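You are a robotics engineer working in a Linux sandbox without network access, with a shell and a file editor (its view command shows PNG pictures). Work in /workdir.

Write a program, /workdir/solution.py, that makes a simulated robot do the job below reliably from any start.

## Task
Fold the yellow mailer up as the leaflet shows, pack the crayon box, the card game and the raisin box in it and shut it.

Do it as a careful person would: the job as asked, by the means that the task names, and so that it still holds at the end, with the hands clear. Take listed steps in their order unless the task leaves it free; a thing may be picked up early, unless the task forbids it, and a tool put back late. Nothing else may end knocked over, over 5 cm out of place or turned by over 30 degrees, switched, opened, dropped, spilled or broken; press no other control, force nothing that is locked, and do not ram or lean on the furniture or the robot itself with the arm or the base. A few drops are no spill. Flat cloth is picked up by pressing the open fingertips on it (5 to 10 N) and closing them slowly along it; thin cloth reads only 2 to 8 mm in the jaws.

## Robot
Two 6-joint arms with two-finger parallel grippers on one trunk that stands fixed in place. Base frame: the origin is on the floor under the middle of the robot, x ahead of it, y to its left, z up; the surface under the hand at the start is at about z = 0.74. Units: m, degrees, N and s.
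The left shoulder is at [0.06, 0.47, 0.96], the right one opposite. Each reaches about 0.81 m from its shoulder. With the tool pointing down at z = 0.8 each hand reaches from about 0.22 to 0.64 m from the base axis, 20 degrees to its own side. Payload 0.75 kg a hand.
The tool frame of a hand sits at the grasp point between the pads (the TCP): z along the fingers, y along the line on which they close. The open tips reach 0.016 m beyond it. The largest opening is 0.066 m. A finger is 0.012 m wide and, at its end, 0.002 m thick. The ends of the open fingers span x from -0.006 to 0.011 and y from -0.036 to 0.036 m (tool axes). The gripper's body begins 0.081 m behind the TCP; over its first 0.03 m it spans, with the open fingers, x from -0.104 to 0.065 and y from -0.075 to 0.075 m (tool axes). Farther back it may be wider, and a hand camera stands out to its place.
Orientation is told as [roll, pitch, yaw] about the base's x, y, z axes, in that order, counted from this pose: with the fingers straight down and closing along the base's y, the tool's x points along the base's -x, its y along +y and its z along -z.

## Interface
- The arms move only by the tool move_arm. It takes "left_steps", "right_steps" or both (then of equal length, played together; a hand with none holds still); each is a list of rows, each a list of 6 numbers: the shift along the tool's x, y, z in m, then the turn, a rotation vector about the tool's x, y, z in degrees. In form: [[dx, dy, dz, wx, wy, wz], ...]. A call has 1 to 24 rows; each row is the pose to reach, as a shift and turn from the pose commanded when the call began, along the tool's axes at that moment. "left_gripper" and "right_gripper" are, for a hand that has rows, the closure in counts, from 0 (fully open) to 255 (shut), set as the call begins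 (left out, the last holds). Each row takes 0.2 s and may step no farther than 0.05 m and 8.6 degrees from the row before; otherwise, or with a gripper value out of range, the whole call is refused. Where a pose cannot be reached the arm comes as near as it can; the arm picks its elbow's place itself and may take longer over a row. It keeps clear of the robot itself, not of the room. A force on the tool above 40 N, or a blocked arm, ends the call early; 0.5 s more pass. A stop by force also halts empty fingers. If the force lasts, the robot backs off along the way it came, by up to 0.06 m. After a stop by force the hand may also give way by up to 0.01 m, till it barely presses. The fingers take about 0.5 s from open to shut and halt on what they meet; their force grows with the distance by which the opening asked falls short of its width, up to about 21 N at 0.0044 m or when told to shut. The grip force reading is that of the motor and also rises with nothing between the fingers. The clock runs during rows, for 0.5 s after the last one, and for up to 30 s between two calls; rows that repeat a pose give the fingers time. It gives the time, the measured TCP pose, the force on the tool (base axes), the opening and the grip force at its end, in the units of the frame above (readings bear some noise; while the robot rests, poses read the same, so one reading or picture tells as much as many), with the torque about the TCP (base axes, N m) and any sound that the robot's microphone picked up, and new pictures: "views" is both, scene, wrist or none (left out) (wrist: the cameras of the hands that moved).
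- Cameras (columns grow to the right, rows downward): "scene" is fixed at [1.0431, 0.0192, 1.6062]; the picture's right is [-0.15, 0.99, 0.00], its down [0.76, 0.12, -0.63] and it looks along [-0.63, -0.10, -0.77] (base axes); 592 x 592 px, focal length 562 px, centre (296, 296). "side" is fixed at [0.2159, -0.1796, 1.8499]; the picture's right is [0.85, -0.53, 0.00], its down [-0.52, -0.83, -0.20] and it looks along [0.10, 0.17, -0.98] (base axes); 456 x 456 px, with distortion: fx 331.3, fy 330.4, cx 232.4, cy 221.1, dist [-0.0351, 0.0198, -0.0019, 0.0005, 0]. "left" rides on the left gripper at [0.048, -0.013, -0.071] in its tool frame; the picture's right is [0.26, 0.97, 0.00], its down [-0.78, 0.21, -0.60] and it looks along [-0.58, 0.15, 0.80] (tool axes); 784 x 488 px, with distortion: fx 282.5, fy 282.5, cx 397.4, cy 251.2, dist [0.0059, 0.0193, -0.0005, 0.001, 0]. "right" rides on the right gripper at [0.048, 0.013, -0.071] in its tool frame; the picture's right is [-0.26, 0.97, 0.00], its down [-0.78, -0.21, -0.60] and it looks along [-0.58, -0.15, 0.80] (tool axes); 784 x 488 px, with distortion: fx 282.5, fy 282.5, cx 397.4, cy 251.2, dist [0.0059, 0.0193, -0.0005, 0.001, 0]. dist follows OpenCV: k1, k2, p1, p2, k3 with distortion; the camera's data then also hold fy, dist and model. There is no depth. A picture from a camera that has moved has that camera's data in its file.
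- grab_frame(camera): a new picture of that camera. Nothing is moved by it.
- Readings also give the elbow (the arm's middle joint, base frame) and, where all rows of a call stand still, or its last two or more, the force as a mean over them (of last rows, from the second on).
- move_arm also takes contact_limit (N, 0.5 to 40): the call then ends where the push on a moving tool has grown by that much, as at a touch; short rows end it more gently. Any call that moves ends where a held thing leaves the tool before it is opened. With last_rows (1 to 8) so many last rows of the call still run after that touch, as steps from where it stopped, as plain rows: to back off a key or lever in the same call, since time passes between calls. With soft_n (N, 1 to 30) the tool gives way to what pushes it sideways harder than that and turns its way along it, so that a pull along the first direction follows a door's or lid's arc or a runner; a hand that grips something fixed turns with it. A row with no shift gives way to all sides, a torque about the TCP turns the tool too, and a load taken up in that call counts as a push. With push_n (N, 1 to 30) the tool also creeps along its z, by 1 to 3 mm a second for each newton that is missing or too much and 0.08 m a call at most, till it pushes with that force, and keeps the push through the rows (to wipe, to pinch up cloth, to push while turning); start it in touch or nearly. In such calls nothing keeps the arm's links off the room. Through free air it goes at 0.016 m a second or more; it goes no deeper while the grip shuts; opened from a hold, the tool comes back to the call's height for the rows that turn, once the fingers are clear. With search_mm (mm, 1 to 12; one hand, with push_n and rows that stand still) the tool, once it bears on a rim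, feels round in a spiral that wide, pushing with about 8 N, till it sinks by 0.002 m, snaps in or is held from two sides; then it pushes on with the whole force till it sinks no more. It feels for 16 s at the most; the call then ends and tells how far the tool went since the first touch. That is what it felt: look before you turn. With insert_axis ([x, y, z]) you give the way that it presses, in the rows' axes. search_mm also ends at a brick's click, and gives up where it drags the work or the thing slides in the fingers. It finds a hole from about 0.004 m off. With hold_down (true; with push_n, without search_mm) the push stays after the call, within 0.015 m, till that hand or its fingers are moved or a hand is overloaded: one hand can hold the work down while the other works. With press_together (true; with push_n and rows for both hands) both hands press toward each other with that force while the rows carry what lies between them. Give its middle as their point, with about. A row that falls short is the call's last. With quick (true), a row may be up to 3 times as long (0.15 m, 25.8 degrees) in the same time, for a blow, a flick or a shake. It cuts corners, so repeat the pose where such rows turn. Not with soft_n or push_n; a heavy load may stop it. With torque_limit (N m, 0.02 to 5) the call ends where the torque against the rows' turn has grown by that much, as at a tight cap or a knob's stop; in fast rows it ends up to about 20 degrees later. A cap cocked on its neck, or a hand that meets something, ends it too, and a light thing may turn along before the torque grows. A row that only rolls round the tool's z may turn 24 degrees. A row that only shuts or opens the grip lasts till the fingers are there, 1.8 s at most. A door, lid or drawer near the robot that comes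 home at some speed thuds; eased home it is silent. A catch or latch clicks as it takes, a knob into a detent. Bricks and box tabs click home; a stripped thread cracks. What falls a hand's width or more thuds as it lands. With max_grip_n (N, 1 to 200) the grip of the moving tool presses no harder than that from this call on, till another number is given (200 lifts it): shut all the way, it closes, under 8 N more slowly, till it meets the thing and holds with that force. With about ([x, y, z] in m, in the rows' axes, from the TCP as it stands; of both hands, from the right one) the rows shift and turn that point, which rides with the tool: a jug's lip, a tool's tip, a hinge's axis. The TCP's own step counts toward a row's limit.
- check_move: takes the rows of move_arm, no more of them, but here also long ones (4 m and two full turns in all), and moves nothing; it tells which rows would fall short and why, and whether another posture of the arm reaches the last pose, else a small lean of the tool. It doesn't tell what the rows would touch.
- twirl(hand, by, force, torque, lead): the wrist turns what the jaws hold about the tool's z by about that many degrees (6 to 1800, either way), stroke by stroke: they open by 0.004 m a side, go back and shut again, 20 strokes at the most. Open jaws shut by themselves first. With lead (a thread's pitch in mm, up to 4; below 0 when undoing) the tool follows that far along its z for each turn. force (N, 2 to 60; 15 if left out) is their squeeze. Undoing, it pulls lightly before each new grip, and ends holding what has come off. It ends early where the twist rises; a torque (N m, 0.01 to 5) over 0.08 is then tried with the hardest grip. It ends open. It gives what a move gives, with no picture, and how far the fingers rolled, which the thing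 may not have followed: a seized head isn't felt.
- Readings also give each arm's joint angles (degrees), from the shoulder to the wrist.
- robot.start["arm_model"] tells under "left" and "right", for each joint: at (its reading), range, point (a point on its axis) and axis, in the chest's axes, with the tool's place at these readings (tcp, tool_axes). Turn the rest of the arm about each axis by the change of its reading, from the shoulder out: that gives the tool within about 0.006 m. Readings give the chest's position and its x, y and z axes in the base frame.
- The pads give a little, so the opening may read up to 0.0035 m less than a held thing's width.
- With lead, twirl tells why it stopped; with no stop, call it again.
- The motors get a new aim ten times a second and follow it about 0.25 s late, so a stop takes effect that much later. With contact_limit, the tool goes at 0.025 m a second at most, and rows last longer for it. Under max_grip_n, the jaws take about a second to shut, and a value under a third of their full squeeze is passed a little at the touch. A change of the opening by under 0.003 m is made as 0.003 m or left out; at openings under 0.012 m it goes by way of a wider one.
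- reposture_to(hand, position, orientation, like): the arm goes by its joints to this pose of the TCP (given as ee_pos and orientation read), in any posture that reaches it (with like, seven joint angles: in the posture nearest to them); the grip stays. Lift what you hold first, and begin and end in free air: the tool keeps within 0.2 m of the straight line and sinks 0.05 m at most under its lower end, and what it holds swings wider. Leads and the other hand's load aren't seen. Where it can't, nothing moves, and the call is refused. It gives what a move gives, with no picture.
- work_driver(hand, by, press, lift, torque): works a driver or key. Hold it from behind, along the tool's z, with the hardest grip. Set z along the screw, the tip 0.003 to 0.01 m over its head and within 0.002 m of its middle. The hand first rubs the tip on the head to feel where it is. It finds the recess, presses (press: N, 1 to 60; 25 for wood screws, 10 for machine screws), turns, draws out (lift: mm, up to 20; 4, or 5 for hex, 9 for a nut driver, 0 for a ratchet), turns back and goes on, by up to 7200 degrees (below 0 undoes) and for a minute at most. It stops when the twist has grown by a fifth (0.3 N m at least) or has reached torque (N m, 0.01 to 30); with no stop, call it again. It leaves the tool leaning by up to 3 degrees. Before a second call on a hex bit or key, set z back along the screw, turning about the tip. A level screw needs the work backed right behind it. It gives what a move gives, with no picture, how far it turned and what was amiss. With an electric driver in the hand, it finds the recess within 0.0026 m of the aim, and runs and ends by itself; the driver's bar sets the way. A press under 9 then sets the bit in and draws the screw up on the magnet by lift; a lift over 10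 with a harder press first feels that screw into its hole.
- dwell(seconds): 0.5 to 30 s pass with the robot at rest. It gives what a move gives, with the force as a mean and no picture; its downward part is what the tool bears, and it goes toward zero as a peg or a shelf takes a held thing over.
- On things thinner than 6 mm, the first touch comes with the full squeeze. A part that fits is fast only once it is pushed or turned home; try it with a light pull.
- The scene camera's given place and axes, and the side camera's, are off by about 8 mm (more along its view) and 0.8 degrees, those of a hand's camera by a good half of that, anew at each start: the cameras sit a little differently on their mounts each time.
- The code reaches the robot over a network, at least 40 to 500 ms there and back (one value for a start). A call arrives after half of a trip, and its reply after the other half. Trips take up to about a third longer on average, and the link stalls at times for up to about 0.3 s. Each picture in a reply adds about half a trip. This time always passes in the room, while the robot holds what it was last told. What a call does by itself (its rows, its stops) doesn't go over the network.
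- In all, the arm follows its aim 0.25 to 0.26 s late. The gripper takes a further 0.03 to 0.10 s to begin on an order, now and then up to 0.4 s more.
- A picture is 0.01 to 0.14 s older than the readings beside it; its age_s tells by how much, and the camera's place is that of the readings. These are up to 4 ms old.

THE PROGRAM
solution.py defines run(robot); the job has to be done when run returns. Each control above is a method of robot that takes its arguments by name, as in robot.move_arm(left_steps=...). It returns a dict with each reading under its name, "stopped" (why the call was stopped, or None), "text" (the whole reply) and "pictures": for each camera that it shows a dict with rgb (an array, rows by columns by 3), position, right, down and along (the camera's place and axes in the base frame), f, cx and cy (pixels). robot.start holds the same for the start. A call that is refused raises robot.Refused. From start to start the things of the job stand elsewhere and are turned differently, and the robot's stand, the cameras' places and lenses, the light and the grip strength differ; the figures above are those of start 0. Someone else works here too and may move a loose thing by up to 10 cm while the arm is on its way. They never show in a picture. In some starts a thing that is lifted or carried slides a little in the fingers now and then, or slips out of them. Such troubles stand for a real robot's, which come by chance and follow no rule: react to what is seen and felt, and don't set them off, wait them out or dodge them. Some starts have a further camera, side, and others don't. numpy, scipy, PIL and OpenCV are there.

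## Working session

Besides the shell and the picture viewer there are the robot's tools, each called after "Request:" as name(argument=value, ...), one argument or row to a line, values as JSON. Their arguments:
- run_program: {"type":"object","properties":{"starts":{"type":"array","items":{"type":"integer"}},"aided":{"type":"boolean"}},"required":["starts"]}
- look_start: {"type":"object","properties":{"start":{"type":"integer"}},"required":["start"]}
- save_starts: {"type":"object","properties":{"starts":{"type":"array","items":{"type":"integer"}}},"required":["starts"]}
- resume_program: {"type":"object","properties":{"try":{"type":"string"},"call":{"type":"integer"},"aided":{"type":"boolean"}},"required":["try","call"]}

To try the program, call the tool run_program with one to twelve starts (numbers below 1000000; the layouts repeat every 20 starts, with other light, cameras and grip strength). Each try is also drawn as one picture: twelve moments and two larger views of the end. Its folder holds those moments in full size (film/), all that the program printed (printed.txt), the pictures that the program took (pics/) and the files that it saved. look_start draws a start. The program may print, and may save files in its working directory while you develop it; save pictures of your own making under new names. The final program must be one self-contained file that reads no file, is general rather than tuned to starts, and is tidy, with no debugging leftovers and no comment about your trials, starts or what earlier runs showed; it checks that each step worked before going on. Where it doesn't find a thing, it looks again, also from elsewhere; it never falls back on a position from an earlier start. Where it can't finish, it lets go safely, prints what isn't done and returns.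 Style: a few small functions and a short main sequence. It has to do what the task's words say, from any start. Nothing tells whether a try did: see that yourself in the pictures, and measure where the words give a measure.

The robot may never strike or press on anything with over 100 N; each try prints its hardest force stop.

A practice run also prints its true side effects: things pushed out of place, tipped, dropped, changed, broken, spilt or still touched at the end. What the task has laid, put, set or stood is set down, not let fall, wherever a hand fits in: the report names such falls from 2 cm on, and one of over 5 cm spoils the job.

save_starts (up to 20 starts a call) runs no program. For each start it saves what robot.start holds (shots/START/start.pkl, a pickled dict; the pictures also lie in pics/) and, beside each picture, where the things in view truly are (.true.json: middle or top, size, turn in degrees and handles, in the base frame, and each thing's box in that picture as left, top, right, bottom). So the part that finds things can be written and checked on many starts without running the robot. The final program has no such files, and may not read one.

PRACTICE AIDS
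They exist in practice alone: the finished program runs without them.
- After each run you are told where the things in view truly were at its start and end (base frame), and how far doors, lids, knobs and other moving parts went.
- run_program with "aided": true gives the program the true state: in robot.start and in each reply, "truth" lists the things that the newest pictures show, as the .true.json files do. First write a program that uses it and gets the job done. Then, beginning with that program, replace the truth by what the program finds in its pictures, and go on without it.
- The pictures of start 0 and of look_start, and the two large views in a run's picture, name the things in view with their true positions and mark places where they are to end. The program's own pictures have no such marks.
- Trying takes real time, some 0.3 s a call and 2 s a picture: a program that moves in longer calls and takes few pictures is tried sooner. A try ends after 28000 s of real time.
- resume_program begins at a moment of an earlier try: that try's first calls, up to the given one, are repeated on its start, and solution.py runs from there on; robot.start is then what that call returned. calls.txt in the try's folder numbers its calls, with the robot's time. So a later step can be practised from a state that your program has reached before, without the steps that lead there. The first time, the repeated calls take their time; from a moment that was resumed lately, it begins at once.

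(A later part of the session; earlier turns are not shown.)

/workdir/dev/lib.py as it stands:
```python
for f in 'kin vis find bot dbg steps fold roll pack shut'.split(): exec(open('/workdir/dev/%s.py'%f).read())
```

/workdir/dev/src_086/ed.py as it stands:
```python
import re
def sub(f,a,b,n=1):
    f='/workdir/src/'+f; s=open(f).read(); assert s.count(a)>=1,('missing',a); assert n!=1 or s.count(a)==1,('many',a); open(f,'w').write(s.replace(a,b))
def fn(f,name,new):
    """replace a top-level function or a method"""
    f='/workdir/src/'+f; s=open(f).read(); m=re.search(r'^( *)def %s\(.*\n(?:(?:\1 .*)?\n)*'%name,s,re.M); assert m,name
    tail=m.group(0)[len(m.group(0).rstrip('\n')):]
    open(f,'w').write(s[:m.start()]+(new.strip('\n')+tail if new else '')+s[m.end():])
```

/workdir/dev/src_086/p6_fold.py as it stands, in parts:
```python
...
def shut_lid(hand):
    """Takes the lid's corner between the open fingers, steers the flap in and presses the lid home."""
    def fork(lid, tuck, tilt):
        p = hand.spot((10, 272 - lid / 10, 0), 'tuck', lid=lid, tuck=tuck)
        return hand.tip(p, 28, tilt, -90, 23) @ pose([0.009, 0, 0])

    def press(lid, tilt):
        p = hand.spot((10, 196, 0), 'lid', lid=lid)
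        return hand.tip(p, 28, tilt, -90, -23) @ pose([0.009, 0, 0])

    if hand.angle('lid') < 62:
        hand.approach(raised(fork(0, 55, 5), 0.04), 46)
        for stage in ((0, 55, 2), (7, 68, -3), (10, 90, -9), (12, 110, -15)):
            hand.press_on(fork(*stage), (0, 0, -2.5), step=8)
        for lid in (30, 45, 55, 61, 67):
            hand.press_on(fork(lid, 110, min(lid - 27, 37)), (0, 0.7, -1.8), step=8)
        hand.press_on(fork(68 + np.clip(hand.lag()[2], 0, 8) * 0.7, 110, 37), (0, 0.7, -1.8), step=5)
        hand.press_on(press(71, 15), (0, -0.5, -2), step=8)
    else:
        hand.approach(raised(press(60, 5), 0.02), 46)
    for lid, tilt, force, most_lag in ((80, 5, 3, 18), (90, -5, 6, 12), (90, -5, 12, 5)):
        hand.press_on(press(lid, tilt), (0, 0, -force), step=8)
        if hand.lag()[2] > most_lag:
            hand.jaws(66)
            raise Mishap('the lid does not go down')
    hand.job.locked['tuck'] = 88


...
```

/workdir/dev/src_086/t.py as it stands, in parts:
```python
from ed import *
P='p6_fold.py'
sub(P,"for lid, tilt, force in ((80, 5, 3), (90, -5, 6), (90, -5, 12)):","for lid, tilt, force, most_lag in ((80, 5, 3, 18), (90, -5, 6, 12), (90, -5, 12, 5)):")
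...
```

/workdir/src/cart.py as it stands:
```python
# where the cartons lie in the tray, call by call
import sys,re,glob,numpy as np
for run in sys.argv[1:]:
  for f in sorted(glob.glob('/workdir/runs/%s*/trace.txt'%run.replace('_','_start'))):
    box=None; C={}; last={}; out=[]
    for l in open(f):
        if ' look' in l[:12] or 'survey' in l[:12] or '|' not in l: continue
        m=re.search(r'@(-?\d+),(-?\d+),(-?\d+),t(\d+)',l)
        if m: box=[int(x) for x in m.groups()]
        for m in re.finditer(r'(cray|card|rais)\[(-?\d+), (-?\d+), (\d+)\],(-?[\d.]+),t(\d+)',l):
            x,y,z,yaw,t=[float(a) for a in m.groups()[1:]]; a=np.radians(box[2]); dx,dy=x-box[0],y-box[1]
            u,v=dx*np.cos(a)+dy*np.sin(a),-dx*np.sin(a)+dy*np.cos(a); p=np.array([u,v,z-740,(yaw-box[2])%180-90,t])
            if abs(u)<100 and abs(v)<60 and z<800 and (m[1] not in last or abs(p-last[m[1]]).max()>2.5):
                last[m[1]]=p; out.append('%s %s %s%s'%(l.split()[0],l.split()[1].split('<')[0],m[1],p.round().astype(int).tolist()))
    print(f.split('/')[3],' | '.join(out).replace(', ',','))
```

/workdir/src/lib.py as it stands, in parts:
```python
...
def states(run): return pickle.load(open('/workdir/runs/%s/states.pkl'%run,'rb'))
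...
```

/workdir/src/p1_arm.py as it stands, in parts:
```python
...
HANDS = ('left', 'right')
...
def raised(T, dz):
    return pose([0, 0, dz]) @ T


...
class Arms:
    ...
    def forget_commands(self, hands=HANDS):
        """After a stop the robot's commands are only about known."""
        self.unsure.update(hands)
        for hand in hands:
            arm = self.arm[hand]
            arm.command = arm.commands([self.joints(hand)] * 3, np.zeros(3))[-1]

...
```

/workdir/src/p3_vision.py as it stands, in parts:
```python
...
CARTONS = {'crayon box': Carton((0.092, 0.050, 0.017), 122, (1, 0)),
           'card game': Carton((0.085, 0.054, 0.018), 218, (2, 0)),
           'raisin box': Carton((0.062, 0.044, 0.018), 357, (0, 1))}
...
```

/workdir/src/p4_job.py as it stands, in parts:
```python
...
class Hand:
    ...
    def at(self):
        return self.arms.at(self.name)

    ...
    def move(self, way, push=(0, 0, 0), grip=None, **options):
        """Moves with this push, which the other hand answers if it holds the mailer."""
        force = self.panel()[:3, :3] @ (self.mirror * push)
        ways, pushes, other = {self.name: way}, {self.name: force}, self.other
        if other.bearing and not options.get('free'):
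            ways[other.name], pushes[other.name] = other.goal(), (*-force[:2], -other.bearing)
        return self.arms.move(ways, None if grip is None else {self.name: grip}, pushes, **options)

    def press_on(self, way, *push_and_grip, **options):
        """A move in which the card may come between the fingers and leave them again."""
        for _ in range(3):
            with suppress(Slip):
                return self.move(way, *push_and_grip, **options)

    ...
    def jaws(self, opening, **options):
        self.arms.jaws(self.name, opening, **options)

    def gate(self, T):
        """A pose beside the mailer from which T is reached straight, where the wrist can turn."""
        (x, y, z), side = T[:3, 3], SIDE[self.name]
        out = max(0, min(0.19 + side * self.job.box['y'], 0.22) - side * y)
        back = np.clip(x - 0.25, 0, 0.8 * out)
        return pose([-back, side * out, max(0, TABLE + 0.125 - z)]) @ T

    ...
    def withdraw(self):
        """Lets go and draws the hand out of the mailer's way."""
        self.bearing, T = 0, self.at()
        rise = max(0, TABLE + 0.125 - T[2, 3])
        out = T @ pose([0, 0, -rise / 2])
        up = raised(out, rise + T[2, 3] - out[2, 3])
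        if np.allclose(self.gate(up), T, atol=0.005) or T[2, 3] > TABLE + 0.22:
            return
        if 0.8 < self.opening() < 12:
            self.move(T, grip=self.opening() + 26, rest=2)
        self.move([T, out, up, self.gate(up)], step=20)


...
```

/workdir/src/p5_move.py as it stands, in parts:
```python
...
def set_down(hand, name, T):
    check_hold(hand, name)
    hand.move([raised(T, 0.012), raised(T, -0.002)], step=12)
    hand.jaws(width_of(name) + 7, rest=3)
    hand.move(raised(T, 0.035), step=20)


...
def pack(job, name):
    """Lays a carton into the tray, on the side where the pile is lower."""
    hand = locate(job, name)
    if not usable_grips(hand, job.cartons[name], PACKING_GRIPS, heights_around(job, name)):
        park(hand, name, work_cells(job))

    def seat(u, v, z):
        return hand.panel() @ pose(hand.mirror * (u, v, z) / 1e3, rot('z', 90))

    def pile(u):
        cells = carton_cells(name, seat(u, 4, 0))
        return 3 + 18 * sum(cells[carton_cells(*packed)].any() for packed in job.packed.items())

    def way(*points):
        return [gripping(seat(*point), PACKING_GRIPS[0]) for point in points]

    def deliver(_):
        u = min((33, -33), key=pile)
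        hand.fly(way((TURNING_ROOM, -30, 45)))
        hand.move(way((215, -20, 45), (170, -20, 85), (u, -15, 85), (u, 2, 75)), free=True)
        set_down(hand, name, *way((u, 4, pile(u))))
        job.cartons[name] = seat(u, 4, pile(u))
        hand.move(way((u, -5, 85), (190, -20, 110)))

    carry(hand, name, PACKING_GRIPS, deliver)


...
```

```bash
cd /workdir/src; python - <<'EOF'
from lib import *
for run,rng in (('087_start41',range(644,662)),('087_start47',range(684,700))):
    S=states(run)
    for n in rng:
        if n in S:
            a=S[n]['arm']['left']; print(n,a['target'].round(),np.delete(S[n]['reading']['left_joint angles'],2)*[-1,1,1,-1,1,-1],S[n]['reading']['left_contact_force'])
EOF
for r in 47 40 42 44 48 9; do n=$(grep -n "shutting the lid t" ../runs/087_start$r/log.txt | head -1 | sed 's/^[0-9]*://; s/ .*//'); ./tr 087_$r $((n+14)) $((n+20)) 90; done
```

```text
645 [-46.  35.  54. -17.  65.  50.] [-45.4  35.2  53.5 -16.9  65.6  50.4] [-9.7, 9.8, -3.6]
646 [-45.  38.  58. -20.  62.  53.] [-44.9  37.9  57.9 -19.3  62.7  53.2] [-2.2, 1.8, 2.5]
647 [-45.  38.  61. -24.  63.  53.] [-45.1  38.   61.1 -22.7  63.1  53.2] [-0.7, -1.7, 1.7]
648 [-44.  41.  60. -28.  65.  53.] [-44.   40.8  59.7 -26.8  65.7  53.8] [-1.3, 1.1, 4.0]
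649 [-43.  46.  55. -31.  70.  53.] [-42.6  45.3  55.2 -30.7  70.5  52.8] [1.5, -3.1, 4.9]
650 [-49.  34.  78. -22.  45.  55.] [-48.8  33.5  78.2 -21.2  44.5  55.6] [1.3, -2.5, 10.8]
652 [-55.  29.  92.  -6.  24.  46.] [-54.8  28.7  91.8  -5.6  24.6  46.5] [-2.6, 4.8, 0.7]
653 [-59.  28.  99.  24.  14.  19.] [-58.6  28.   98.2  23.8  13.9  18.7] [-2.4, 1.9, 6.0]
654 [-61.  29. 102.  59.  12. -15.] [-61.1  28.6 101.4  57.5  12.1 -14.4] [-0.7, -0.2, 4.3]
655 [-63.  30. 104.  79.  13. -34.] [-62.4  30.  102.9  79.3  13.  -35.4] [-1.5, 0.1, 3.2]
656 [-63.  32. 104.  84.  12. -40.] [-62.4  30.9 103.1  83.8  12.4 -39.5] [-0.1, 0.1, 4.4]
657 [-56.  31.  95. -11.  21.  48.] [-56.1  30.8  94.4 -11.4  21.4  49.2] [-1.3, 1.7, 2.9]
658 [-53.  34.  90. -24.  31.  57.] [-53.3  33.5  90.1 -23.7  30.8  58.5] [-2.2, 1.3, 2.4]
659 [-50.  38.  84. -32.  41.  61.] [-50.3  36.7  83.7 -30.2  41.5  62. ] [-4.1, 2.4, 15.5]
661 [-45.   3. 133. -43.  31.  83.] [-45.    5.6 135.8 -52.7  27.2  92.7] [4.8, -3.9, -3.3]
684 [-46.  38.  60. -22.  65.  50.] [-45.9  38.4  60.3 -21.1  65.3  50.3] [-0.6, -0.6, 3.7]
685 [-45.  42.  59. -26.  68.  50.] [-44.9  41.4  58.5 -24.9  68.3  50.5] [-0.5, 0.0, 4.6]
686 [-43.  46.  54. -30.  73.  50.] [-43.7  46.2  53.3 -28.5  73.5  49.6] [1.6, -1.9, 5.7]
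687 [-49.  34.  78. -21.  47.  53.] [-49.6  33.9  77.7 -19.4  46.9  52.7] [-1.7, -0.6, 5.2]
688 [-55.  29.  92.  -6.  26.  45.] [-55.3  29.1  92.   -4.5  26.2  44. ] [2.2, -2.9, 5.5]
689 [-59.  28.  99.  23.  15.  19.] [-59.   28.2  99.3  23.9  14.7  17.8] [0.4, -0.2, 4.9]
690 [-62.  29. 102.  60.  12. -17.] [-61.4  28.9 102.7  59.5  12.3 -16.4] [-0.9, 1.0, 4.4]
691 [-63.  30. 104.  82.  13. -38.] [-62.6  30.  104.4  82.4  13.2 -38.9] [-1.6, -1.8, 4.5]
692 [-63.  30. 104.  83.  13. -39.] [-62.6  30.2 104.4  84.   13.2 -40.2] [-0.6, -0.9, 2.7]
694 [-56.  31.  95. -11.  23.  47.] [-56.5  30.8  94.9 -10.7  22.8  47.8] [-2.4, 3.4, 4.4]
695 [-54.  34.  90. -23.  33.  56.] [-53.6  33.7  89.7 -21.4  33.1  55.5] [-4.3, 3.6, 3.0]
696 [-51.  38.  84. -30.  43.  59.] [-50.8  38.1  83.5 -27.7  43.4  59. ] [-1.3, 0.6, 5.4]
697 [-51.  38.  84. -30.  43.  59.] [-51.   38.1  83.5 -26.7  43.5  60.2] [1.9, -5.5, 12.8]
698 [-47.   3. 132. -37.  34.  76.] [-46.8   3.1 131.4 -37.3  33.6  76.8] [5.5, -5.8, -3.2]
694 press_on:4 l[-1,-1,4] | @403,-16,-92 cray[405, 20, 751],178.0,t0 
695 press_on:4 l[1,1,3] | lid=81 tuck=97 
696 press_on:4 l[2,2,2] | lid=91 tuck=88 
697 press_on:4 l[3,1,1]
698 withdraw:10 l[-2,3,4] | @403,-15,-92 cray[404, 21, 751],178.0,t0 card[401, -48, 752],1
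699 renew_command:4 l[2,-1,-1]
613 press_on:4 l[0,-1,3] | lid=71 tuck=103 @408,-3,-90 cray[404, 32, 751],0.0,t0 card[407,
614 press_on:4 l[1,-1,4] | lid=80 tuck=98 @407,-1,-90 cray[403, 33, 751],0.0,t0 card[406, 
615 press_on:4 l[4,-1,2] | lid=91 tuck=88 @406,-1,-90 card[406, -35, 752],180.0,t0 
616 press_on:4 l[4,-2,0] | cray[402, 34, 751],0.0 
618 renew_command:4 l[-2,2,6]
635 press_on:4 l[-2,1,6] | lid=70 tuck=103 @421,-6,-88 cray[415, 30, 751],2.0,t0 rais[418,
636 press_on:4 l[-1,1,5] | lid=79 tuck=99 @420,-6,-88 cray[414, 30, 751],3.0,t0 card[419, 
637 press_on:4 l[3,1,1] | lid=91 tuck=88 
638 press_on:4 l[4,0,0]
640 renew_command:4 l[-1,2,3]
638 press_on:4 l[-1,-5,3] | lid=74 tuck=102 @422,-5,-90 cray[417, 30, 751],1.0,t0 card[417
639 press_on:4 l[1,-4,1] | lid=84 tuck=96 @420,-4,-90 cray[415, 31, 751],1.0,t0 card[416, 
640 press_on:4 l[1,-3,2] | lid=91 tuck=88 cray[415, 32, 751],1.0 
641 press_on:4 l[2,-4,2]
643 renew_command:4 l[-3,3,4]
639 press_on:4 l[-2,2,6] | lid=68 @423,-3,-88 cray[416, 30, 751],-178.0,t0 card[419, -39, 
640 press_on:4 l[0,1,4] | lid=79 tuck=99 @421,-3,-87 cray[415, 31, 751],-178.0,t0 card[418
641 press_on:4 l[3,1,1] | lid=91 tuck=88 @421,-2,-87 cray[415, 32, 751],-178.0,t0 card[418
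642 press_on:4 l[3,1,0]
644 renew_command:4 l[-3,3,5]
722 press_on:4 l[0,-2,-1]
723 press_on:4 l[1,0,5] | lid=76 tuck=101 @414,-2,-87 cray[409, 32, 751],3.0,t0 card[419, 
724 press_on:4 l[4,0,0] | lid=91 tuck=88 
725 press_on:4 l[5,-1,-1] | card[419, -38, 752],-178.0 rais[414, -38, 770],3.0,t0 
726 withdraw:10 l[-5,3,5] | @414,-1,-87 cray[409, 33, 751],3.0,t0 rais[414, -37, 770],3.0,
727 renew_command:4 l[-4,2,5]
```

```bash
cd /workdir/runs; grep -h "short" 087_start41/log.txt | cut -c1-400; sed -n 660,662p 087_start41/calls.txt | cut -c1-700; grep -l "fell short" 0[78]*/log.txt; grep -h "STOP.*short" 0[78]*/log.txt | cut -c1-260 | head
```

```text
660 STOP shut_lid:23<close_up:6 None ["left hand out of reach, approached as far as the arm can: row 1 (row 1: the arm can't take that pose from this posture; short by 0.0 m and 3.0 degrees)"]
660   MISHAP a move fell short ['shut_lid', 'jaws', 'jaws', 'play']
683 STOP shut_lid:23<close_up:6 None ["left hand out of reach, approached as far as the arm can: row 1 (row 1: the arm can't take that pose from this posture; short by 0.0 m and 6.0 degrees)"]
683   MISHAP a move fell short ['shut_lid', 'jaws', 'jaws', 'play']
660 1826.8 s move_arm
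661 1830.3 s move_arm
662 1832.3 s move_arm
073_start0/log.txt
084_start0/log.txt
084_start1/log.txt
084_start3/log.txt
084_start4/log.txt
084_start5/log.txt
084_start6/log.txt
084_start7/log.txt
087_start41/log.txt
25 STOP withdraw:10<withdraw:3 None ["right hand out of reach, approached as far as the arm can: row 7 (row 7: the arm would meet the robot's body; short by 0.016 m and 0.0 degrees)"]
341 STOP trial:9<steps:6 None ['right hand out of reach, approached as far as the arm can: row 2 (row 2: the arm would meet the other arm; short by 0.005 m and 1.0 degrees)']
35 STOP withdraw:10<withdraw:3 None ["right hand out of reach, approached as far as the arm can: row 10 (row 10: the arm would meet the robot's body; short by 0.023 m and 0.0 degrees)"]
19 STOP withdraw:10<withdraw:3 None ["left hand out of reach, approached as far as the arm can: row 17 (row 17: the arm would meet the robot's body; short by 0.004 m and 0.0 degrees)"]
20 STOP withdraw:10<withdraw:3 None ["right hand out of reach, approached as far as the arm can: row 17 (row 17: the arm would meet the robot's body; short by 0.01 m and 0.0 degrees)"]
32 STOP withdraw:10<withdraw:3 None ["right hand out of reach, approached as far as the arm can: row 21 (row 21: the arm would meet the robot's body; short by 0.014 m and 0.0 degrees)"]
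431 STOP withdraw:10<withdraw:3 None ["left hand out of reach, approached as far as the arm can: row 10 (row 10: the arm would meet the robot's body; short by 0.013 m and 0.0 degrees)"]
432 STOP withdraw:10<withdraw:3 None ["left hand out of reach, approached as far as the arm can: row 4 (row 4: the arm would meet the robot's body; short by 0.017 m and 0.0 degrees)"]
451 STOP approach:2<wrap_side:9 None ["right hand out of reach, approached as far as the arm can: row 2 (row 2: the arm would meet the robot's body; short by 0.016 m and 0.0 degrees)"]
460 STOP approach:2<wrap_side:9 None ["right hand out of reach, approached as far as the arm can: row 2 (row 2: the arm would meet the robot's body; short by 0.017 m and 0.0 degrees)"]
```

```bash
cd /workdir/src; python - <<'EOF'
from ed import *
sub('p5_move.py','''    """Lays a carton into the tray, on the side where the pile is lower."""''','''    """Lays a carton on the lower pile, against the back wall to leave room for the tuck flap."""''')
sub('p5_move.py','''        u = min((33, -33), key=pile)
''','''        u, v = min((33, -33), key=pile), min(57 - CARTONS[name].size[0] * 500, 13)
''')
sub('p5_move.py','''        set_down(hand, name, *way((u, 4, pile(u))))
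        job.cartons[name] = seat(u, 4, pile(u))
''','''        hand.move(way((u, 4, pile(u) + 15)), step=15)
        set_down(hand, name, *way((u, v, pile(u))))
        job.cartons[name] = seat(u, v, pile(u))
''')
sub('p6_fold.py','''            hand.jaws(66)
''','''            hand.press_on(raised(hand.at(), 0.005), grip=66)
''')
sub('p4_job.py','''        self.move([T, out, up, self.gate(up)], step=20)
''','''        way = [T, out, up, self.gate(up)]
        if self.name in self.arms.unsure:  # only in free air do the joints show their command
            self.move(way[:3], step=20)
            self.arms.forget_commands([self.name])
            way = way[2:]
        self.move(way, step=20)
''')
EOF
cat t4.py; python t4.py | cut -c1-400
```

```text
from mock import *
rng=np.random.default_rng(0)
for i in range(60):
    j=new(0); j.place=TRAY_SITE+rng.uniform(-1,1,3)*[.015,.015,4]; j.box.update(front=90,back=90)
    for h in j.hands.values(): j.box.update(h.folds(outer=90,top=81,inner=99,back_ear=90,front_ear=90))
    x,y,a=rng.uniform(.25,.53),rng.uniform(.17,.45)*rng.choice([-1,1]),rng.uniform(0,180)
    j.cartons={'raisin box':pose([x,y,TABLE],rot('z',a))}
    j.attempt('%.2f %.2f %.0f'%(x,y,a),lambda:pack(j,'raisin box'),None)
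0.25 0.40 109 | set_down<deliver<carry: l.cam~lid=7
!! 0.48 0.17 154 there is no room to grip the raisin box [<FrameSummary file /workdir/src/p5_move.py, line 190 in pack>, <FrameSummary file /workdir/src/p5_move.py, line 144 in park>]
0.49 -0.32 76 | set_down<deliver<carry: r.cam~lid=7
0.43 -0.34 69 | set_down<deliver<carry: r.cam~lid=7
0.43 0.36 24 | set_down<deliver<carry: l.cam~lid=7
0.39 -0.42 168 | set_down<deliver<carry: r.cam~lid=7
0.42 0.26 160 | set_down<deliver<carry: l.cam~lid=7
0.48 -0.39 43 | set_down<deliver<carry: r.cam~lid=7
0.29 0.30 42 | set_down<deliver<carry: l.cam~lid=7
0.28 0.33 54 | set_down<deliver<carry: l.cam~lid=7
0.35 0.20 167 | set_down<deliver<carry: l.cam~lid=7
0.37 0.34 179 | set_down<deliver<carry: l.cam~lid=7
0.39 -0.32 75 | set_down<deliver<carry: r.cam~lid=7
0.28 0.37 167 | set_down<deliver<carry: l.cam~lid=7
0.52 -0.44 175 | set_down<deliver<carry: r.cam~lid=7
0.32 -0.39 166 | set_down<deliver<carry: r.cam~lid=7
0.51 0.18 111 | set_down<deliver<carry: l.cam~lid=7
0.46 0.31 167 | set_down<deliver<carry: l.cam~lid=7
0.35 0.29 101 | set_down<deliver<carry: l.cam~lid=7
0.31 0.20 52 | set_down<deliver<carry: l.cam~lid=7
0.41 -0.25 147 | set_down<deliver<carry: r.cam~lid=7
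0.40 -0.34 153 | set_down<deliver<carry: r.cam~lid=7
0.26 0.40 149 | set_down<deliver<carry: l.cam~lid=7
0.43 -0.25 126 | set_down<deliver<carry: r.cam~lid=7
0.27 -0.28 88 | set_down<deliver<carry: r.cam~lid=7
0.33 -0.41 159 | set_down<deliver<carry: r.cam~lid=7
0.34 -0.22 146 | set_down<deliver<carry: r.cam~lid=7
0.46 0.41 44 | set_down<deliver<carry: l.cam~lid=7
0.30 0.28 101 | set_down<deliver<carry: l.cam~lid=7
0.40 0.19 177 | set_down<deliver<carry: l.cam~lid=7
0.52 0.34 34 | set_down<deliver<carry: l.cam~lid=7
0.42 -0.44 13 | set_down<deliver<carry: r.cam~lid=7
0.36 0.19 16 | set_down<deliver<carry: l.cam~lid=7
0.51 0.38 165 | set_down<deliver<carry: l.cam~lid=7
0.49 0.35 29 | set_down<deliver<carry: l.cam~lid=7
0.38 -0.31 142 | set_down<deliver<carry: r.cam~lid=7
0.48 0.31 33 | set_down<deliver<carry: l.cam~lid=7
0.48 0.34 118 | set_down<deliver<carry: l.cam~lid=7
0.36 0.26 141 | set_down<deliver<carry: l.cam~lid=7
0.27 0.37 142 | set_down<deliver<carry: l.cam~lid=7
0.31 0.27 97 | set_down<deliver<carry: l.cam~lid=7
0.46 -0.41 25 | set_down<deliver<carry: r.cam~lid=7
0.49 -0.29 175 | set_down<deliver<carry: r.cam~lid=7
0.38 0.41 126 | set_down<deliver<carry: l.cam~lid=7
0.28 0.28 86 | set_down<deliver<carry: l.cam~lid=7
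0.28 -0.43 123 | set_down<deliver<carry: r.cam~lid=7
0.26 0.37 149 | set_down<deliver<carry: l.cam~lid=7
0.35 0.22 71 | set_down<deliver<carry: l.cam~lid=7
0.29 -0.37 34 | set_down<deliver<carry: r.cam~lid=7
0.50 -0.19 125 | set_down<deliver<carry: r.cam~lid=7
0.35 0.26 36 | set_down<deliver<carry: l.cam~lid=7
0.50 0.39 100 | set_down<deliver<carry: l.cam~lid=7
0.45 0.37 110 | set_down<deliver<carry: l.cam~lid=7
0.36 0.45 166 | set_down<deliver<carry: l.cam~lid=7
0.29 -0.26 162 | set_down<deliver<carry: r.cam~lid=7
0.41 0.30 46 | set_down<deliver<carry: l.cam~lid=7
0.30 0.44 81 | set_down<deliver<carry: l.cam~lid=7
0.43 -0.37 15 | set_down<deliver<carry: r.cam~lid=7
0.26 -0.22 29 | set_down<deliver<carry: r.cam~lid=7
0.38 0.40 123 | set_down<deliver<carry: l.cam~lid=7
```

```bash
cd /workdir/src; cat > rt.py <<'EOF'
# retries and stops per run
import sys,re,glob,itertools
for run in sys.argv[1:]:
  for f in sorted(glob.glob('/workdir/runs/%s*/log.txt'%run.replace('_','_start'))):
    L=[l.rstrip() for l in open(f)]; st=[(re.sub(r'^\d+ | t=\d+$','',l),l.split()[0]) for l in L if re.search(r' t=\d+$',l)]
    out=[]
    for k,g in itertools.groupby([s for s in st if 'squaring' not in s[0]],key=lambda s:s[0]):
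        g=list(g); norm=2 if 'back_ear' in k else 3 if k=='folding the front' else 1
        if len(g)!=norm: out.append('%s x%d@%s'%(k.replace('the ',''),len(g),g[0][1]))
    stops=['%s %s'%(l.split()[0],re.sub(r"\(the readings.*one|; the commanded.*one|stopped in row \d+ ",'',l.split('MISHAP')[1])[:90]) for l in L if 'MISHAP' in l]
    print(f.split('/')[3],'sq%d'%sum('squaring' in s[0] for s in st),'; '.join(out),'||','; '.join(stops),L[-1][-32:])
EOF
python rt.py 086 087
```

```text
086_start18 sq1 sliding blank x3@13; folding right front_ear x2@160; packing card game x2@508 || 510  the card game is not where it was ['pack', 'carry', 'pick_up'] 643 end t=1757 real=3006 cpu=115
086_start19 sq2 sliding blank x2@26; clearing raisin box away x2@59; folding front x4@200 || 61  the raisin box is not where it was ['park', 'carry', 'pick_up']; 259  (left hand): the force on the tool passed its limit at 40 N  ['fold_front', '_hmove', 'mo 672 end t=1820 real=3049 cpu=116
086_start23 sq0 clearing crayon box away x2@35; clearing card game away x5@59 || 40  (left hand): the held thing left the tool ['park', 'carry', 'pick_up', '_hmove']; 61  the card game is not where it was ['park', 'carry', 'pick_up']; 72  the card game is not in the fingers ['park', 'carry', 'check_hold']; 80  the card game is not where it was ['park', 'carry', 'pick_up']; 86  the card game is not where it was ['park', 'carry', 'pick_up']; 92  the card game is not where it was ['park', 'carry', 'pick_up'] 96 end t=234 real=443 cpu=42
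086_start24 sq0 folding front x6@157 ||  298 end t=876 real=1590 cpu=61
086_start25 sq2 folding left back_ear x3@35; starting left wall x2@312 ||  651 end t=1757 real=2997 cpu=106
086_start26 sq1 sliding blank x2@26 ||  621 end t=1641 real=2915 cpu=107
086_start32 sq1 sliding blank x4@26; folding right back_ear x3@123; starting right wall x2@315 ||  684 end t=1765 real=3053 cpu=121
086_start33 sq2 sliding blank x4@53 ||  683 end t=1794 real=3059 cpu=116
087_start23 sq2 sliding blank x2@13; shutting lid x4@640 || 657  the lid does not go down ['shut_lid']; 668  the lid does not go down ['shut_lid']; 677  the lid does not go down ['shut_lid']; 686  the lid does not go down ['shut_lid'] 690 end t=1799 real=2480 cpu=90
087_start40 sq1 sliding blank x2@26 ||  621 end t=1736 real=2378 cpu=79
087_start41 sq1 sliding blank x2@27; folding right front_ear x2@162; shutting lid x4@643 || 660  a move fell short ['shut_lid', 'jaws', 'jaws', 'play']; 673  the lid does not go down ['shut_lid']; 683  a move fell short ['shut_lid', 'jaws', 'jaws', 'play']; 696  (left hand): the force on the tool passed its limit at 50 N  ['shut_lid', 'jaws', 'jaws', 702 end t=1899 real=2571 cpu=89
087_start42 sq1 folding left back_ear x3@50 ||  643 end t=1799 real=2441 cpu=80
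087_start44 sq2 folding front x4@157 || 216  (left hand): the force on the tool passed its limit at 40 N  ['fold_front', '_hmove', 'mo 646 end t=1755 real=2397 cpu=78
087_start47 sq1 sliding blank x3@13; folding right front_ear x2@174; folding front x4@214; starting left wall x2@382 ||  702 end t=1894 real=2542 cpu=88
087_start48 sq2 sliding blank x2@13; packing raisin box x2@523 || 526  the raisin box is not where it was ['pack', 'carry', 'pick_up', 'look_closer'] 647 end t=1652 real=2301 cpu=81
087_start9 sq2 clearing card game away x3@13; sliding blank x2@57; folding left back_ear x3@90; folding right back_ear x3@150; folding right front_ear x2@232 || 14  the card game is not where it was ['park', 'carry', 'pick_up', 'look_closer']; 23  (right hand): the held thing left the tool ['park', 'carry', 'pick_up', '_hmove'] 730 end t=1834 real=2545 cpu=93
```

```bash
cd /workdir/src; (./tr 087_9 96 106 100; ./tr 087_9 116 126 100; echo; ./tr 087_9 238 247 100; ./tr 087_9 258 267 100; echo; ./tr 087_47 180 189 100;  ./tr 087_47 200 209 100; echo; ./tr 087_47 388 400 100; echo; ./tr 087_42 56 66 100 ) | grep -v "approach"
```

```text
98 pry:7 l[-2,0,3]
99 pry:8 l[0,-3,1] r[4,-2,-4]
100 pry:10 l[-4,-1,0] r[-1,-4,-4] | @299,-1,-89 
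101 pry:13 l[-8,2,2] r[-2,-5,-4] | LBE=15 @299,-4,-91 
102 pry:13 l[-22,-12,5] r[-5,-7,-4] | LBE=3 @298,-2,-90 
103 pry:13 l[-18,-10,2] r[-5,-7,-4] | @297,-2,-90 
104 pry:18 l[-1,2,2] r[-1,-8,-4] | @297,-6,-90 
106 withdraw:10 r[-3,0,2] | @296,-7,-90 
118 pry:7 l[-3,1,4]
119 pry:8 l[-3,1,2] r[3,-1,-2]
120 pry:10 l[-2,-3,-1] r[-1,-1,-2]
121 pry:13 l[-5,1,1] r[-1,-2,-2] | LBE=18 @297,-9,-91 
122 pry:13 l[-12,-4,3] r[-1,-2,-2] | LBE=43 @297,-9,-92 
123 pry:13 l[-16,-9,0] r[-2,-2,-2] | LBE=58 @296,-9,-91 
124 pry:18 l[0,0,-1] r[0,-3,-2] | LBE=26 @295,-11,-91 
125 withdraw:10 l[1,1,-1] r[1,-4,-2] | @295,-12,-91 
126 withdraw:10 r[-3,0,3] | @294,-13,-91 

240 pry:7 r[-1,2,2]
241 pry:8 l[1,-1,0] r[0,-1,1]
242 pry:10 l[1,-1,0] r[-3,-4,0] | front=0 
243 pry:13 l[1,-1,0] r[-3,-4,-3] | RFE=6 
244 pry:13 l[0,-1,0] r[-4,-4,0] | RFE=19 @405,2,-91 
245 pry:13 l[0,-1,0] r[-4,-4,1] | RFE=30 @405,3,-91 
246 pry:18 l[1,-2,0] r[-4,0,2] | RFE=10 @405,4,-91 
260 pry:7 r[0,1,0]
261 pry:8 l[4,-3,-2] r[-2,-1,1]
262 pry:10 l[0,-4,-2] r[-4,-4,0] | back=45 @402,6,-91 
263 pry:13 l[0,-4,-2] r[-8,-4,2] | RFE=23 @402,7,-91 
264 pry:13 l[0,-4,-2] r[-15,-6,5] | RFE=41 
265 pry:13 l[-1,-5,-2] r[-14,-8,4] | RFE=48 @401,6,-92 
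266 pry:18 l[0,-5,-2] r[-3,0,1] | RFE=20 @401,7,-92 

182 pry:7 r[-1,2,1]
183 pry:8 l[1,0,-1] r[0,0,2]
184 pry:10 l[1,0,-1] r[-3,-4,1] | front=0 
185 pry:13 l[0,0,0] r[-2,-4,-1] | RFE=8 
186 pry:13 l[-1,0,0] r[-3,-4,0] | RFE=18 
187 pry:13 l[-1,0,-1] r[-3,-4,2] | RFE=30 
188 pry:18 l[0,-1,-1] r[-2,0,2] | back=45 RFE=10 @399,0,-91 
202 pry:7 r[-1,3,2]
203 pry:8 l[1,-1,0] r[-4,0,3]
204 pry:10 l[-1,-1,0] r[-1,0,0] | @398,0,-91 
205 pry:13 l[-1,-1,0] r[-4,0,2] | RFE=22 @398,0,-92 
206 pry:13 l[-1,-1,0] r[-13,-6,4] | RFE=44 @397,0,-92 
207 pry:13 l[-1,-1,0] r[-14,-8,3] | RFE=52 @397,-1,-92 
208 pry:18 l[-1,-2,0] r[-2,-1,1] | RFE=23 @397,0,-92 

390 pry:7 l[0,-1,2]
391 pry:8 l[-1,-2,3] r[1,0,0]
392 pry:10 l[-1,-2,1] r[0,0,0]
393 pry:13 l[-2,-1,0] r[0,0,0] | LT=6 LI=6 RO=2 @400,-3,-91 
394 pry:13 l[-1,-1,1] r[0,0,0] | LT=12 LI=13 
395 pry:13 l[-1,-1,1] r[0,0,0] | LT=15 LI=22 
396 pry:13 l[-9,-5,1] r[0,-1,0] | LT=-0 LI=6 @400,-4,-91 
397 pry:13 l[-6,-5,0] r[0,-1,0]
398 pry:13 l[-4,-6,-1] r[0,-1,0]
399 pry:18 l[-1,-2,2] r[1,-1,0] | @399,-5,-91 

58 pry:7 l[-1,2,2]
59 pry:8 l[-2,2,2] r[2,-2,-2]
60 pry:10 l[-1,1,1] r[-3,-3,-1] | @300,1,-90 
61 pry:13 l[-3,2,0] r[-4,-4,-2] | LBE=12 @300,-2,-91 
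62 pry:13 l[-5,2,2] r[-4,-4,-2] | LBE=28 
63 pry:13 l[-19,-15,0] r[-4,-4,-2] | LBE=8 
64 pry:18 l[-1,-1,0] r[0,-5,-2] | @299,-6,-91 
66 withdraw:10 r[0,-1,1] | @298,-7,-91 
```

```bash
cd /workdir/src; ./lg 087_47 | sed -n 12,22p | cut -c1-150; ./tr 087_44 203 220 130;  ./tr 087_44 230 246 130
```

```text
152 raising back -> back=45(46) lid=1(-0) LBE=92(88) RBE=90(86) (399,-2,-91)
174 right front_ear -> back=45(45) RFE=10(10) (398,1,-91)
194 right front_ear -> back=45(45) RFE=23(23) (396,1,-92)
214 front -> front=2(3) back=44(44) RFE=33(31) (393,6,-92)
235 front -> front=7(7) back=43(44) RFE=34(31) (388,13,-92)
256 front -> front=22(22) back=43(44) (385,10,-92)
277 front -> front=89(91) back=43(44) LFE=-24(-28) RFE=-22(-25) (384,11,-90)
304 right front_ear -> front=85(88) back=43(43) RFE=90(89) (383,14,-90)
325 starting right wall -> front=86(88) back=43(43) RI=18(9) (381,18,-90)
348 squaring tray -> front=85(87) back=43(43) RI=19(9) (400,1,-91)
361 left front_ear -> front=83(88) back=43(43) LFE=90(88) RI=19(9) (399,-2,-91)
203 hold_down:3 l[-1,-2,3]
204 bear:1 l[1,-1,0]
205 approach:1 r[-2,4,-1]w0.0 | @393,8,-93 
207 fold_front:9 l[1,-1,0] r[-1,-1,3] | front=13 RFE=9 
210 swing:9 l[1,-1,0] r[-2,1,1]
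211 swing:10 l[1,-1,0] r[-3,-4,1] | front=14 
212 swing:14 l[2,-1,0] r[-5,-2,3]w60.9 | front=46 @392,8,-93 
213 swing:14 l[2,-2,0] r[-4,0,1]w30.2 | front=70 @392,8,-92,t1 
214 swing:14 l[2,-2,0] r[-4,-2,1]w30.4 | front=92 
215 fold_front:12 l[3,-4,0] r[-3,-3,-2] | front=105 @392,8,-91 
216 fold_front:12 l[3,-4,1] r[-4,-6,-1] | front=77 back=43 RT=1 @418,10,-86,t1 
216 STOP fold_front:12 stopped in row 6 (left hand): the force on the tool passed its limit at 40 N (the readings are from after t
216 MISHAP stopped in row 6 (left hand): the force on the tool passed its limit at 40 N (the readings are from after the stop); th
217 withdraw:10 l[1,1,-1] r[1,0,4] | front=58 @420,12,-85 
220 renew_command:4 l[-2,2,3]
230 bear:1 l[1,0,-1] | @419,13,-86 
233 swing:9 l[1,0,-1] r[-2,2,2]
234 swing:10 l[1,0,-1] r[-1,0,2] | front=59 
235 swing:14 l[2,-2,0] r[2,10,8]w60.0 | front=85 @418,14,-85 
236 swing:14 l[2,-2,0] r[0,11,6]w30.4 | front=98 
237 swing:14 l[2,-2,0] r[0,6,6]w30.4 | front=103 
238 fold_front:12 l[2,-2,0] r[-1,4,2] | front=115 RFE=8 RO=-2 RT=2 
239 fold_front:12 l[2,-3,0] r[0,6,1] | front=130 RFE=0 RO=-0 RT=1 @417,14,-85 
240 fold_front:12 l[2,-3,0] r[1,3,3] | front=141 LFE=-13 RFE=-15 
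241 fold_front:12 l[3,-3,-1] r[-3,1,5] | front=150 LFE=-39 RFE=-39 
242 fold_front:13 | front=154 LFE=-57 RFE=-57 
243 fold_front:14 l[2,-4,-1] r[0,1,1] | front=92 LFE=-32 RFE=-32 
245 withdraw:10 l[-2,1,0] | @416,15,-85 
```

```bash
cd /workdir/src; cat > forces.py <<'EOF'
# the highest force readings per step
from lib import *
import re
W={}
for f in sorted(sum([glob.glob('/workdir/runs/%s*/trace.txt'%r) for r in sys.argv[1:]],[])):
    run=f.split('/')[3]; S=states(run)
    for l in open(f):
        a=l.split()
        if len(a)>1 and ':' in a[1] and a[0].isdigit() and int(a[0]) in S:
            r=S[int(a[0])]['reading']
            for h in HANDS: 
                k=(re.sub(r':\d+','',a[1]),h); F=np.array(r[h+'_contact_force']); d=W.setdefault(k,{})
                if np.linalg.norm(F)>np.linalg.norm(d.get(run,0)): d[run]=F
for k,d in sorted(W.items(),key=lambda kv:-max(np.linalg.norm(F) for F in kv[1].values()))[:16]:
    n=np.array([np.linalg.norm(F) for F in d.values()]); print(k,np.sort(n)[::-1][:5].round(),'med %.0f'%np.median(n),list(d.values())[n.argmax()])
EOF
python forces.py 086 087
```

```text
('press_on<shut_lid', 'left') [30. 27. 16. 15. 14.] med 14 [-3.6  2.7 29.4]
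('pry<start_back_ear', 'left') [26. 25. 24. 23. 23.] med 21 [-10.1  20.6  11.7]
('pry<start_front_ear', 'left') [26. 22. 20. 20. 20.] med 17 [-6.  14.  20.6]
('pry<start_back_ear', 'right') [25. 24. 23. 23. 22.] med 20 [ -6.1 -19.7  13.8]
('pry<start_inner_wall', 'right') [24. 23. 23. 23. 22.] med 20 [ -5.2 -14.1  18.2]
('pry<start_front_ear', 'right') [23. 23. 22. 21. 21.] med 20 [ -7.  -18.7  12.1]
('pry<start_inner_wall', 'left') [23. 22. 20. 20. 20.] med 19 [-10.1  17.5  11.3]
('pry<start_front', 'left') [23. 15. 15. 13. 13.] med 12 [-7.3 12.5 17.9]
('pry<loosen_front', 'left') [23. 21. 20. 20. 20.] med 19 [-6.8  8.  20.3]
('withdraw<withdraw', 'left') [23. 21. 21. 21. 20.] med 19 [-5.8  7.6 20.6]
('swing<fold_front', 'left') [22. 21. 20. 20. 20.] med 18 [14.4 -9.1 13.8]
('fold_front<fold_tray', 'left') [21. 20. 20. 20. 20.] med 19 [-6.5  5.7 19.2]
('approach<swing', 'left') [21. 20. 19. 17. 17.] med 16 [  8.4 -10.9  15.6]
('pry<start_front', 'right') [21. 20. 20. 19. 19.] med 18 [-7.  -7.6 18. ]
('withdraw<withdraw', 'right') [21. 18. 18. 18. 17.] med 17 [-4.5 -5.3 19.3]
('bear<hold_down', 'left') [20. 18. 18. 18. 17.] med 16 [  8.2 -11.2  14.5]
```

```bash
cd /workdir/src; awk 'length>100{print FILENAME":"FNR": "$0}' p?_*.py; ./mk; python -m pyflakes ../solution.py 2>&1 | head; python - <<'EOF'
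import re,ast
s=open('/workdir/solution.py').read(); t=ast.parse(s)
names=[n.name for n in ast.walk(t) if isinstance(n,(ast.FunctionDef,ast.ClassDef))]+[x.id for n in t.body if isinstance(n,ast.Assign) for x in ast.walk(n.targets[0]) if isinstance(x,ast.Name)]
print([n for n in names if len(re.findall(r'\b%s\b'%n,s))<2])
EOF
```

```text
p1_arm.py:305:                 self.forget_commands([hand for hand in commands if f'{OTHER[hand]} hand' not in why])
p2_model.py:32:                 ('top', f'{hand} outer', [(163.4, -53.5), (170, -53.5), (170, 53.5), (163.4, 53.5)]),
p2_model.py:33:                 ('inner', f'{hand} top', [(170, -53.5), (232.8, -50.5), (232.8, 50.5), (170, 53.5)])):
p3_vision.py:18:     return cv2.dilate(cells.astype('f4'), cv2.getStructuringElement(cv2.MORPH_ELLIPSE, (size, size)))
p3_vision.py:226:         plain = view.shows(CELLS) & ~is_card(sample(view.yellow, pixels), sample(view.light, pixels))
p3_vision.py:310:         return fit_label(view, name, pose(spots[0], from_rotvec([*tilt, 0]))) if spots else (0, None)
p4_job.py:183:             if not (first and last) or np.hypot(first['x'] - last['x'], first['y'] - last['y']) < 0.012:
p4_job.py:197:         wings = any('wing' in crease for crease in expected)  # these may stand edge-on to the lookout
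p5_move.py:136:             if (not taken[carton_cells(name, place)].any() and usable_grips(hand, place, [grip], heights)
p5_move.py:156:         job.attempt(f'clearing the {name} away', lambda: park(locate(job, name), name, cells), is_clear, tries=5)
p5_move.py:225:     return grown(np.any([blank_cells(*place) for place in places_between(start, end, 1, 15)], 0), 0.015) > 0
p5_move.py:239:         turning = places_between(np.r_[site[:2], job.box['yaw']], site)[4 - 4 * must_swivel(job, site):]
p5_move.py:240:         overlap = max((panel_at((leaflet - [x, y, 0]) @ rot('z', yaw)) >= 0).sum() for x, y, yaw in turning)
p5_move.py:258:         tracks = np.array([apply(pose([x, y, job.floor], rot('z', yaw)), spots) for x, y, yaw in way])
p5_move.py:266:             return way[-1], dict(zip(HANDS, tracks.swapaxes(0, 1)[list(np.unravel_index(total.argmin(), total.shape))]))
p5_move.py:274:         return pose(point, aim(np.degrees(np.arctan2(y, x)), 15, -90 * SIDE[hand])) @ pose(-FINGERTIP)
p5_move.py:283:     job.arms.move({hand: [raised(T, felt[hand]) for T in way] for hand, way in ways.items()}, step=5,
p5_move.py:286:     job.arms.move({hand: [job.arms.at(hand), raised(job.arms.at(hand), 0.03)] for hand in HANDS}, step=15)
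p6_fold.py:30:     return hand.tip(p, lean, 0, 180, -gap / 2) if flap.out[0] else hand.tip(p, side, lean, -90, gap / 2)
p6_fold.py:63:     hand.move([finger_at(hand, flap, flap.length + r, z, lean) for r, z in ((8, 30), (4, 3))], step=20)
p6_fold.py:68:         hand.move([under(a, *jaws) for a in part], force * np.r_[-s * flap.out, c], jaws[0], step=12)
p6_fold.py:168:         return hand.tip((131, -100, 1.5), 0, 90, 90 + max(0, 5 - a), on='front_ear', front_ear=a, front=wall)
p6_fold.py:210:     job.attempt('squaring the tray', lambda: draw(job.hands['left' if job.box['y'] > 0 else 'right']),
p6_fold.py:259:     return hand.tip((u, v - turn / 5, z), lean, np.interp(turn, (-90, -55), (0.5, 8)), turn, -gap / 2)
p6_fold.py:274:     for u, z, gap, lean, turn in ((102, 75, 64, 40, -50), (70, 72, 64, 40, -46), (60, 65, 50, 28, -20),
p6_fold.py:276:         hand.press_on(astride(hand, u, z, gap, lean, turn, v), (-gap / 50, 0, -0.7), gap, step=6, turn=3)
p6_fold.py:359:         job.attempt(f'locking the {hand.name} wall', lambda: roll_side(hand), lambda: is_locked(hand),
p6_fold.py:386:         lid = np.interp(a, (0, 55, 80, 107, 160), (0.8 * give, give, 0.7 * give, -1, -7)) * bool(give)
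p6_fold.py:407:     """Takes the lid's corner between the open fingers, steers the flap in and presses the lid home."""
p6_fold.py:422:         hand.press_on(fork(68 + np.clip(hand.lag()[2], 0, 8) * 0.7, 110, 37), (0, 0.7, -1.8), step=5)
python3.13: No module named pyflakes
['run']
```

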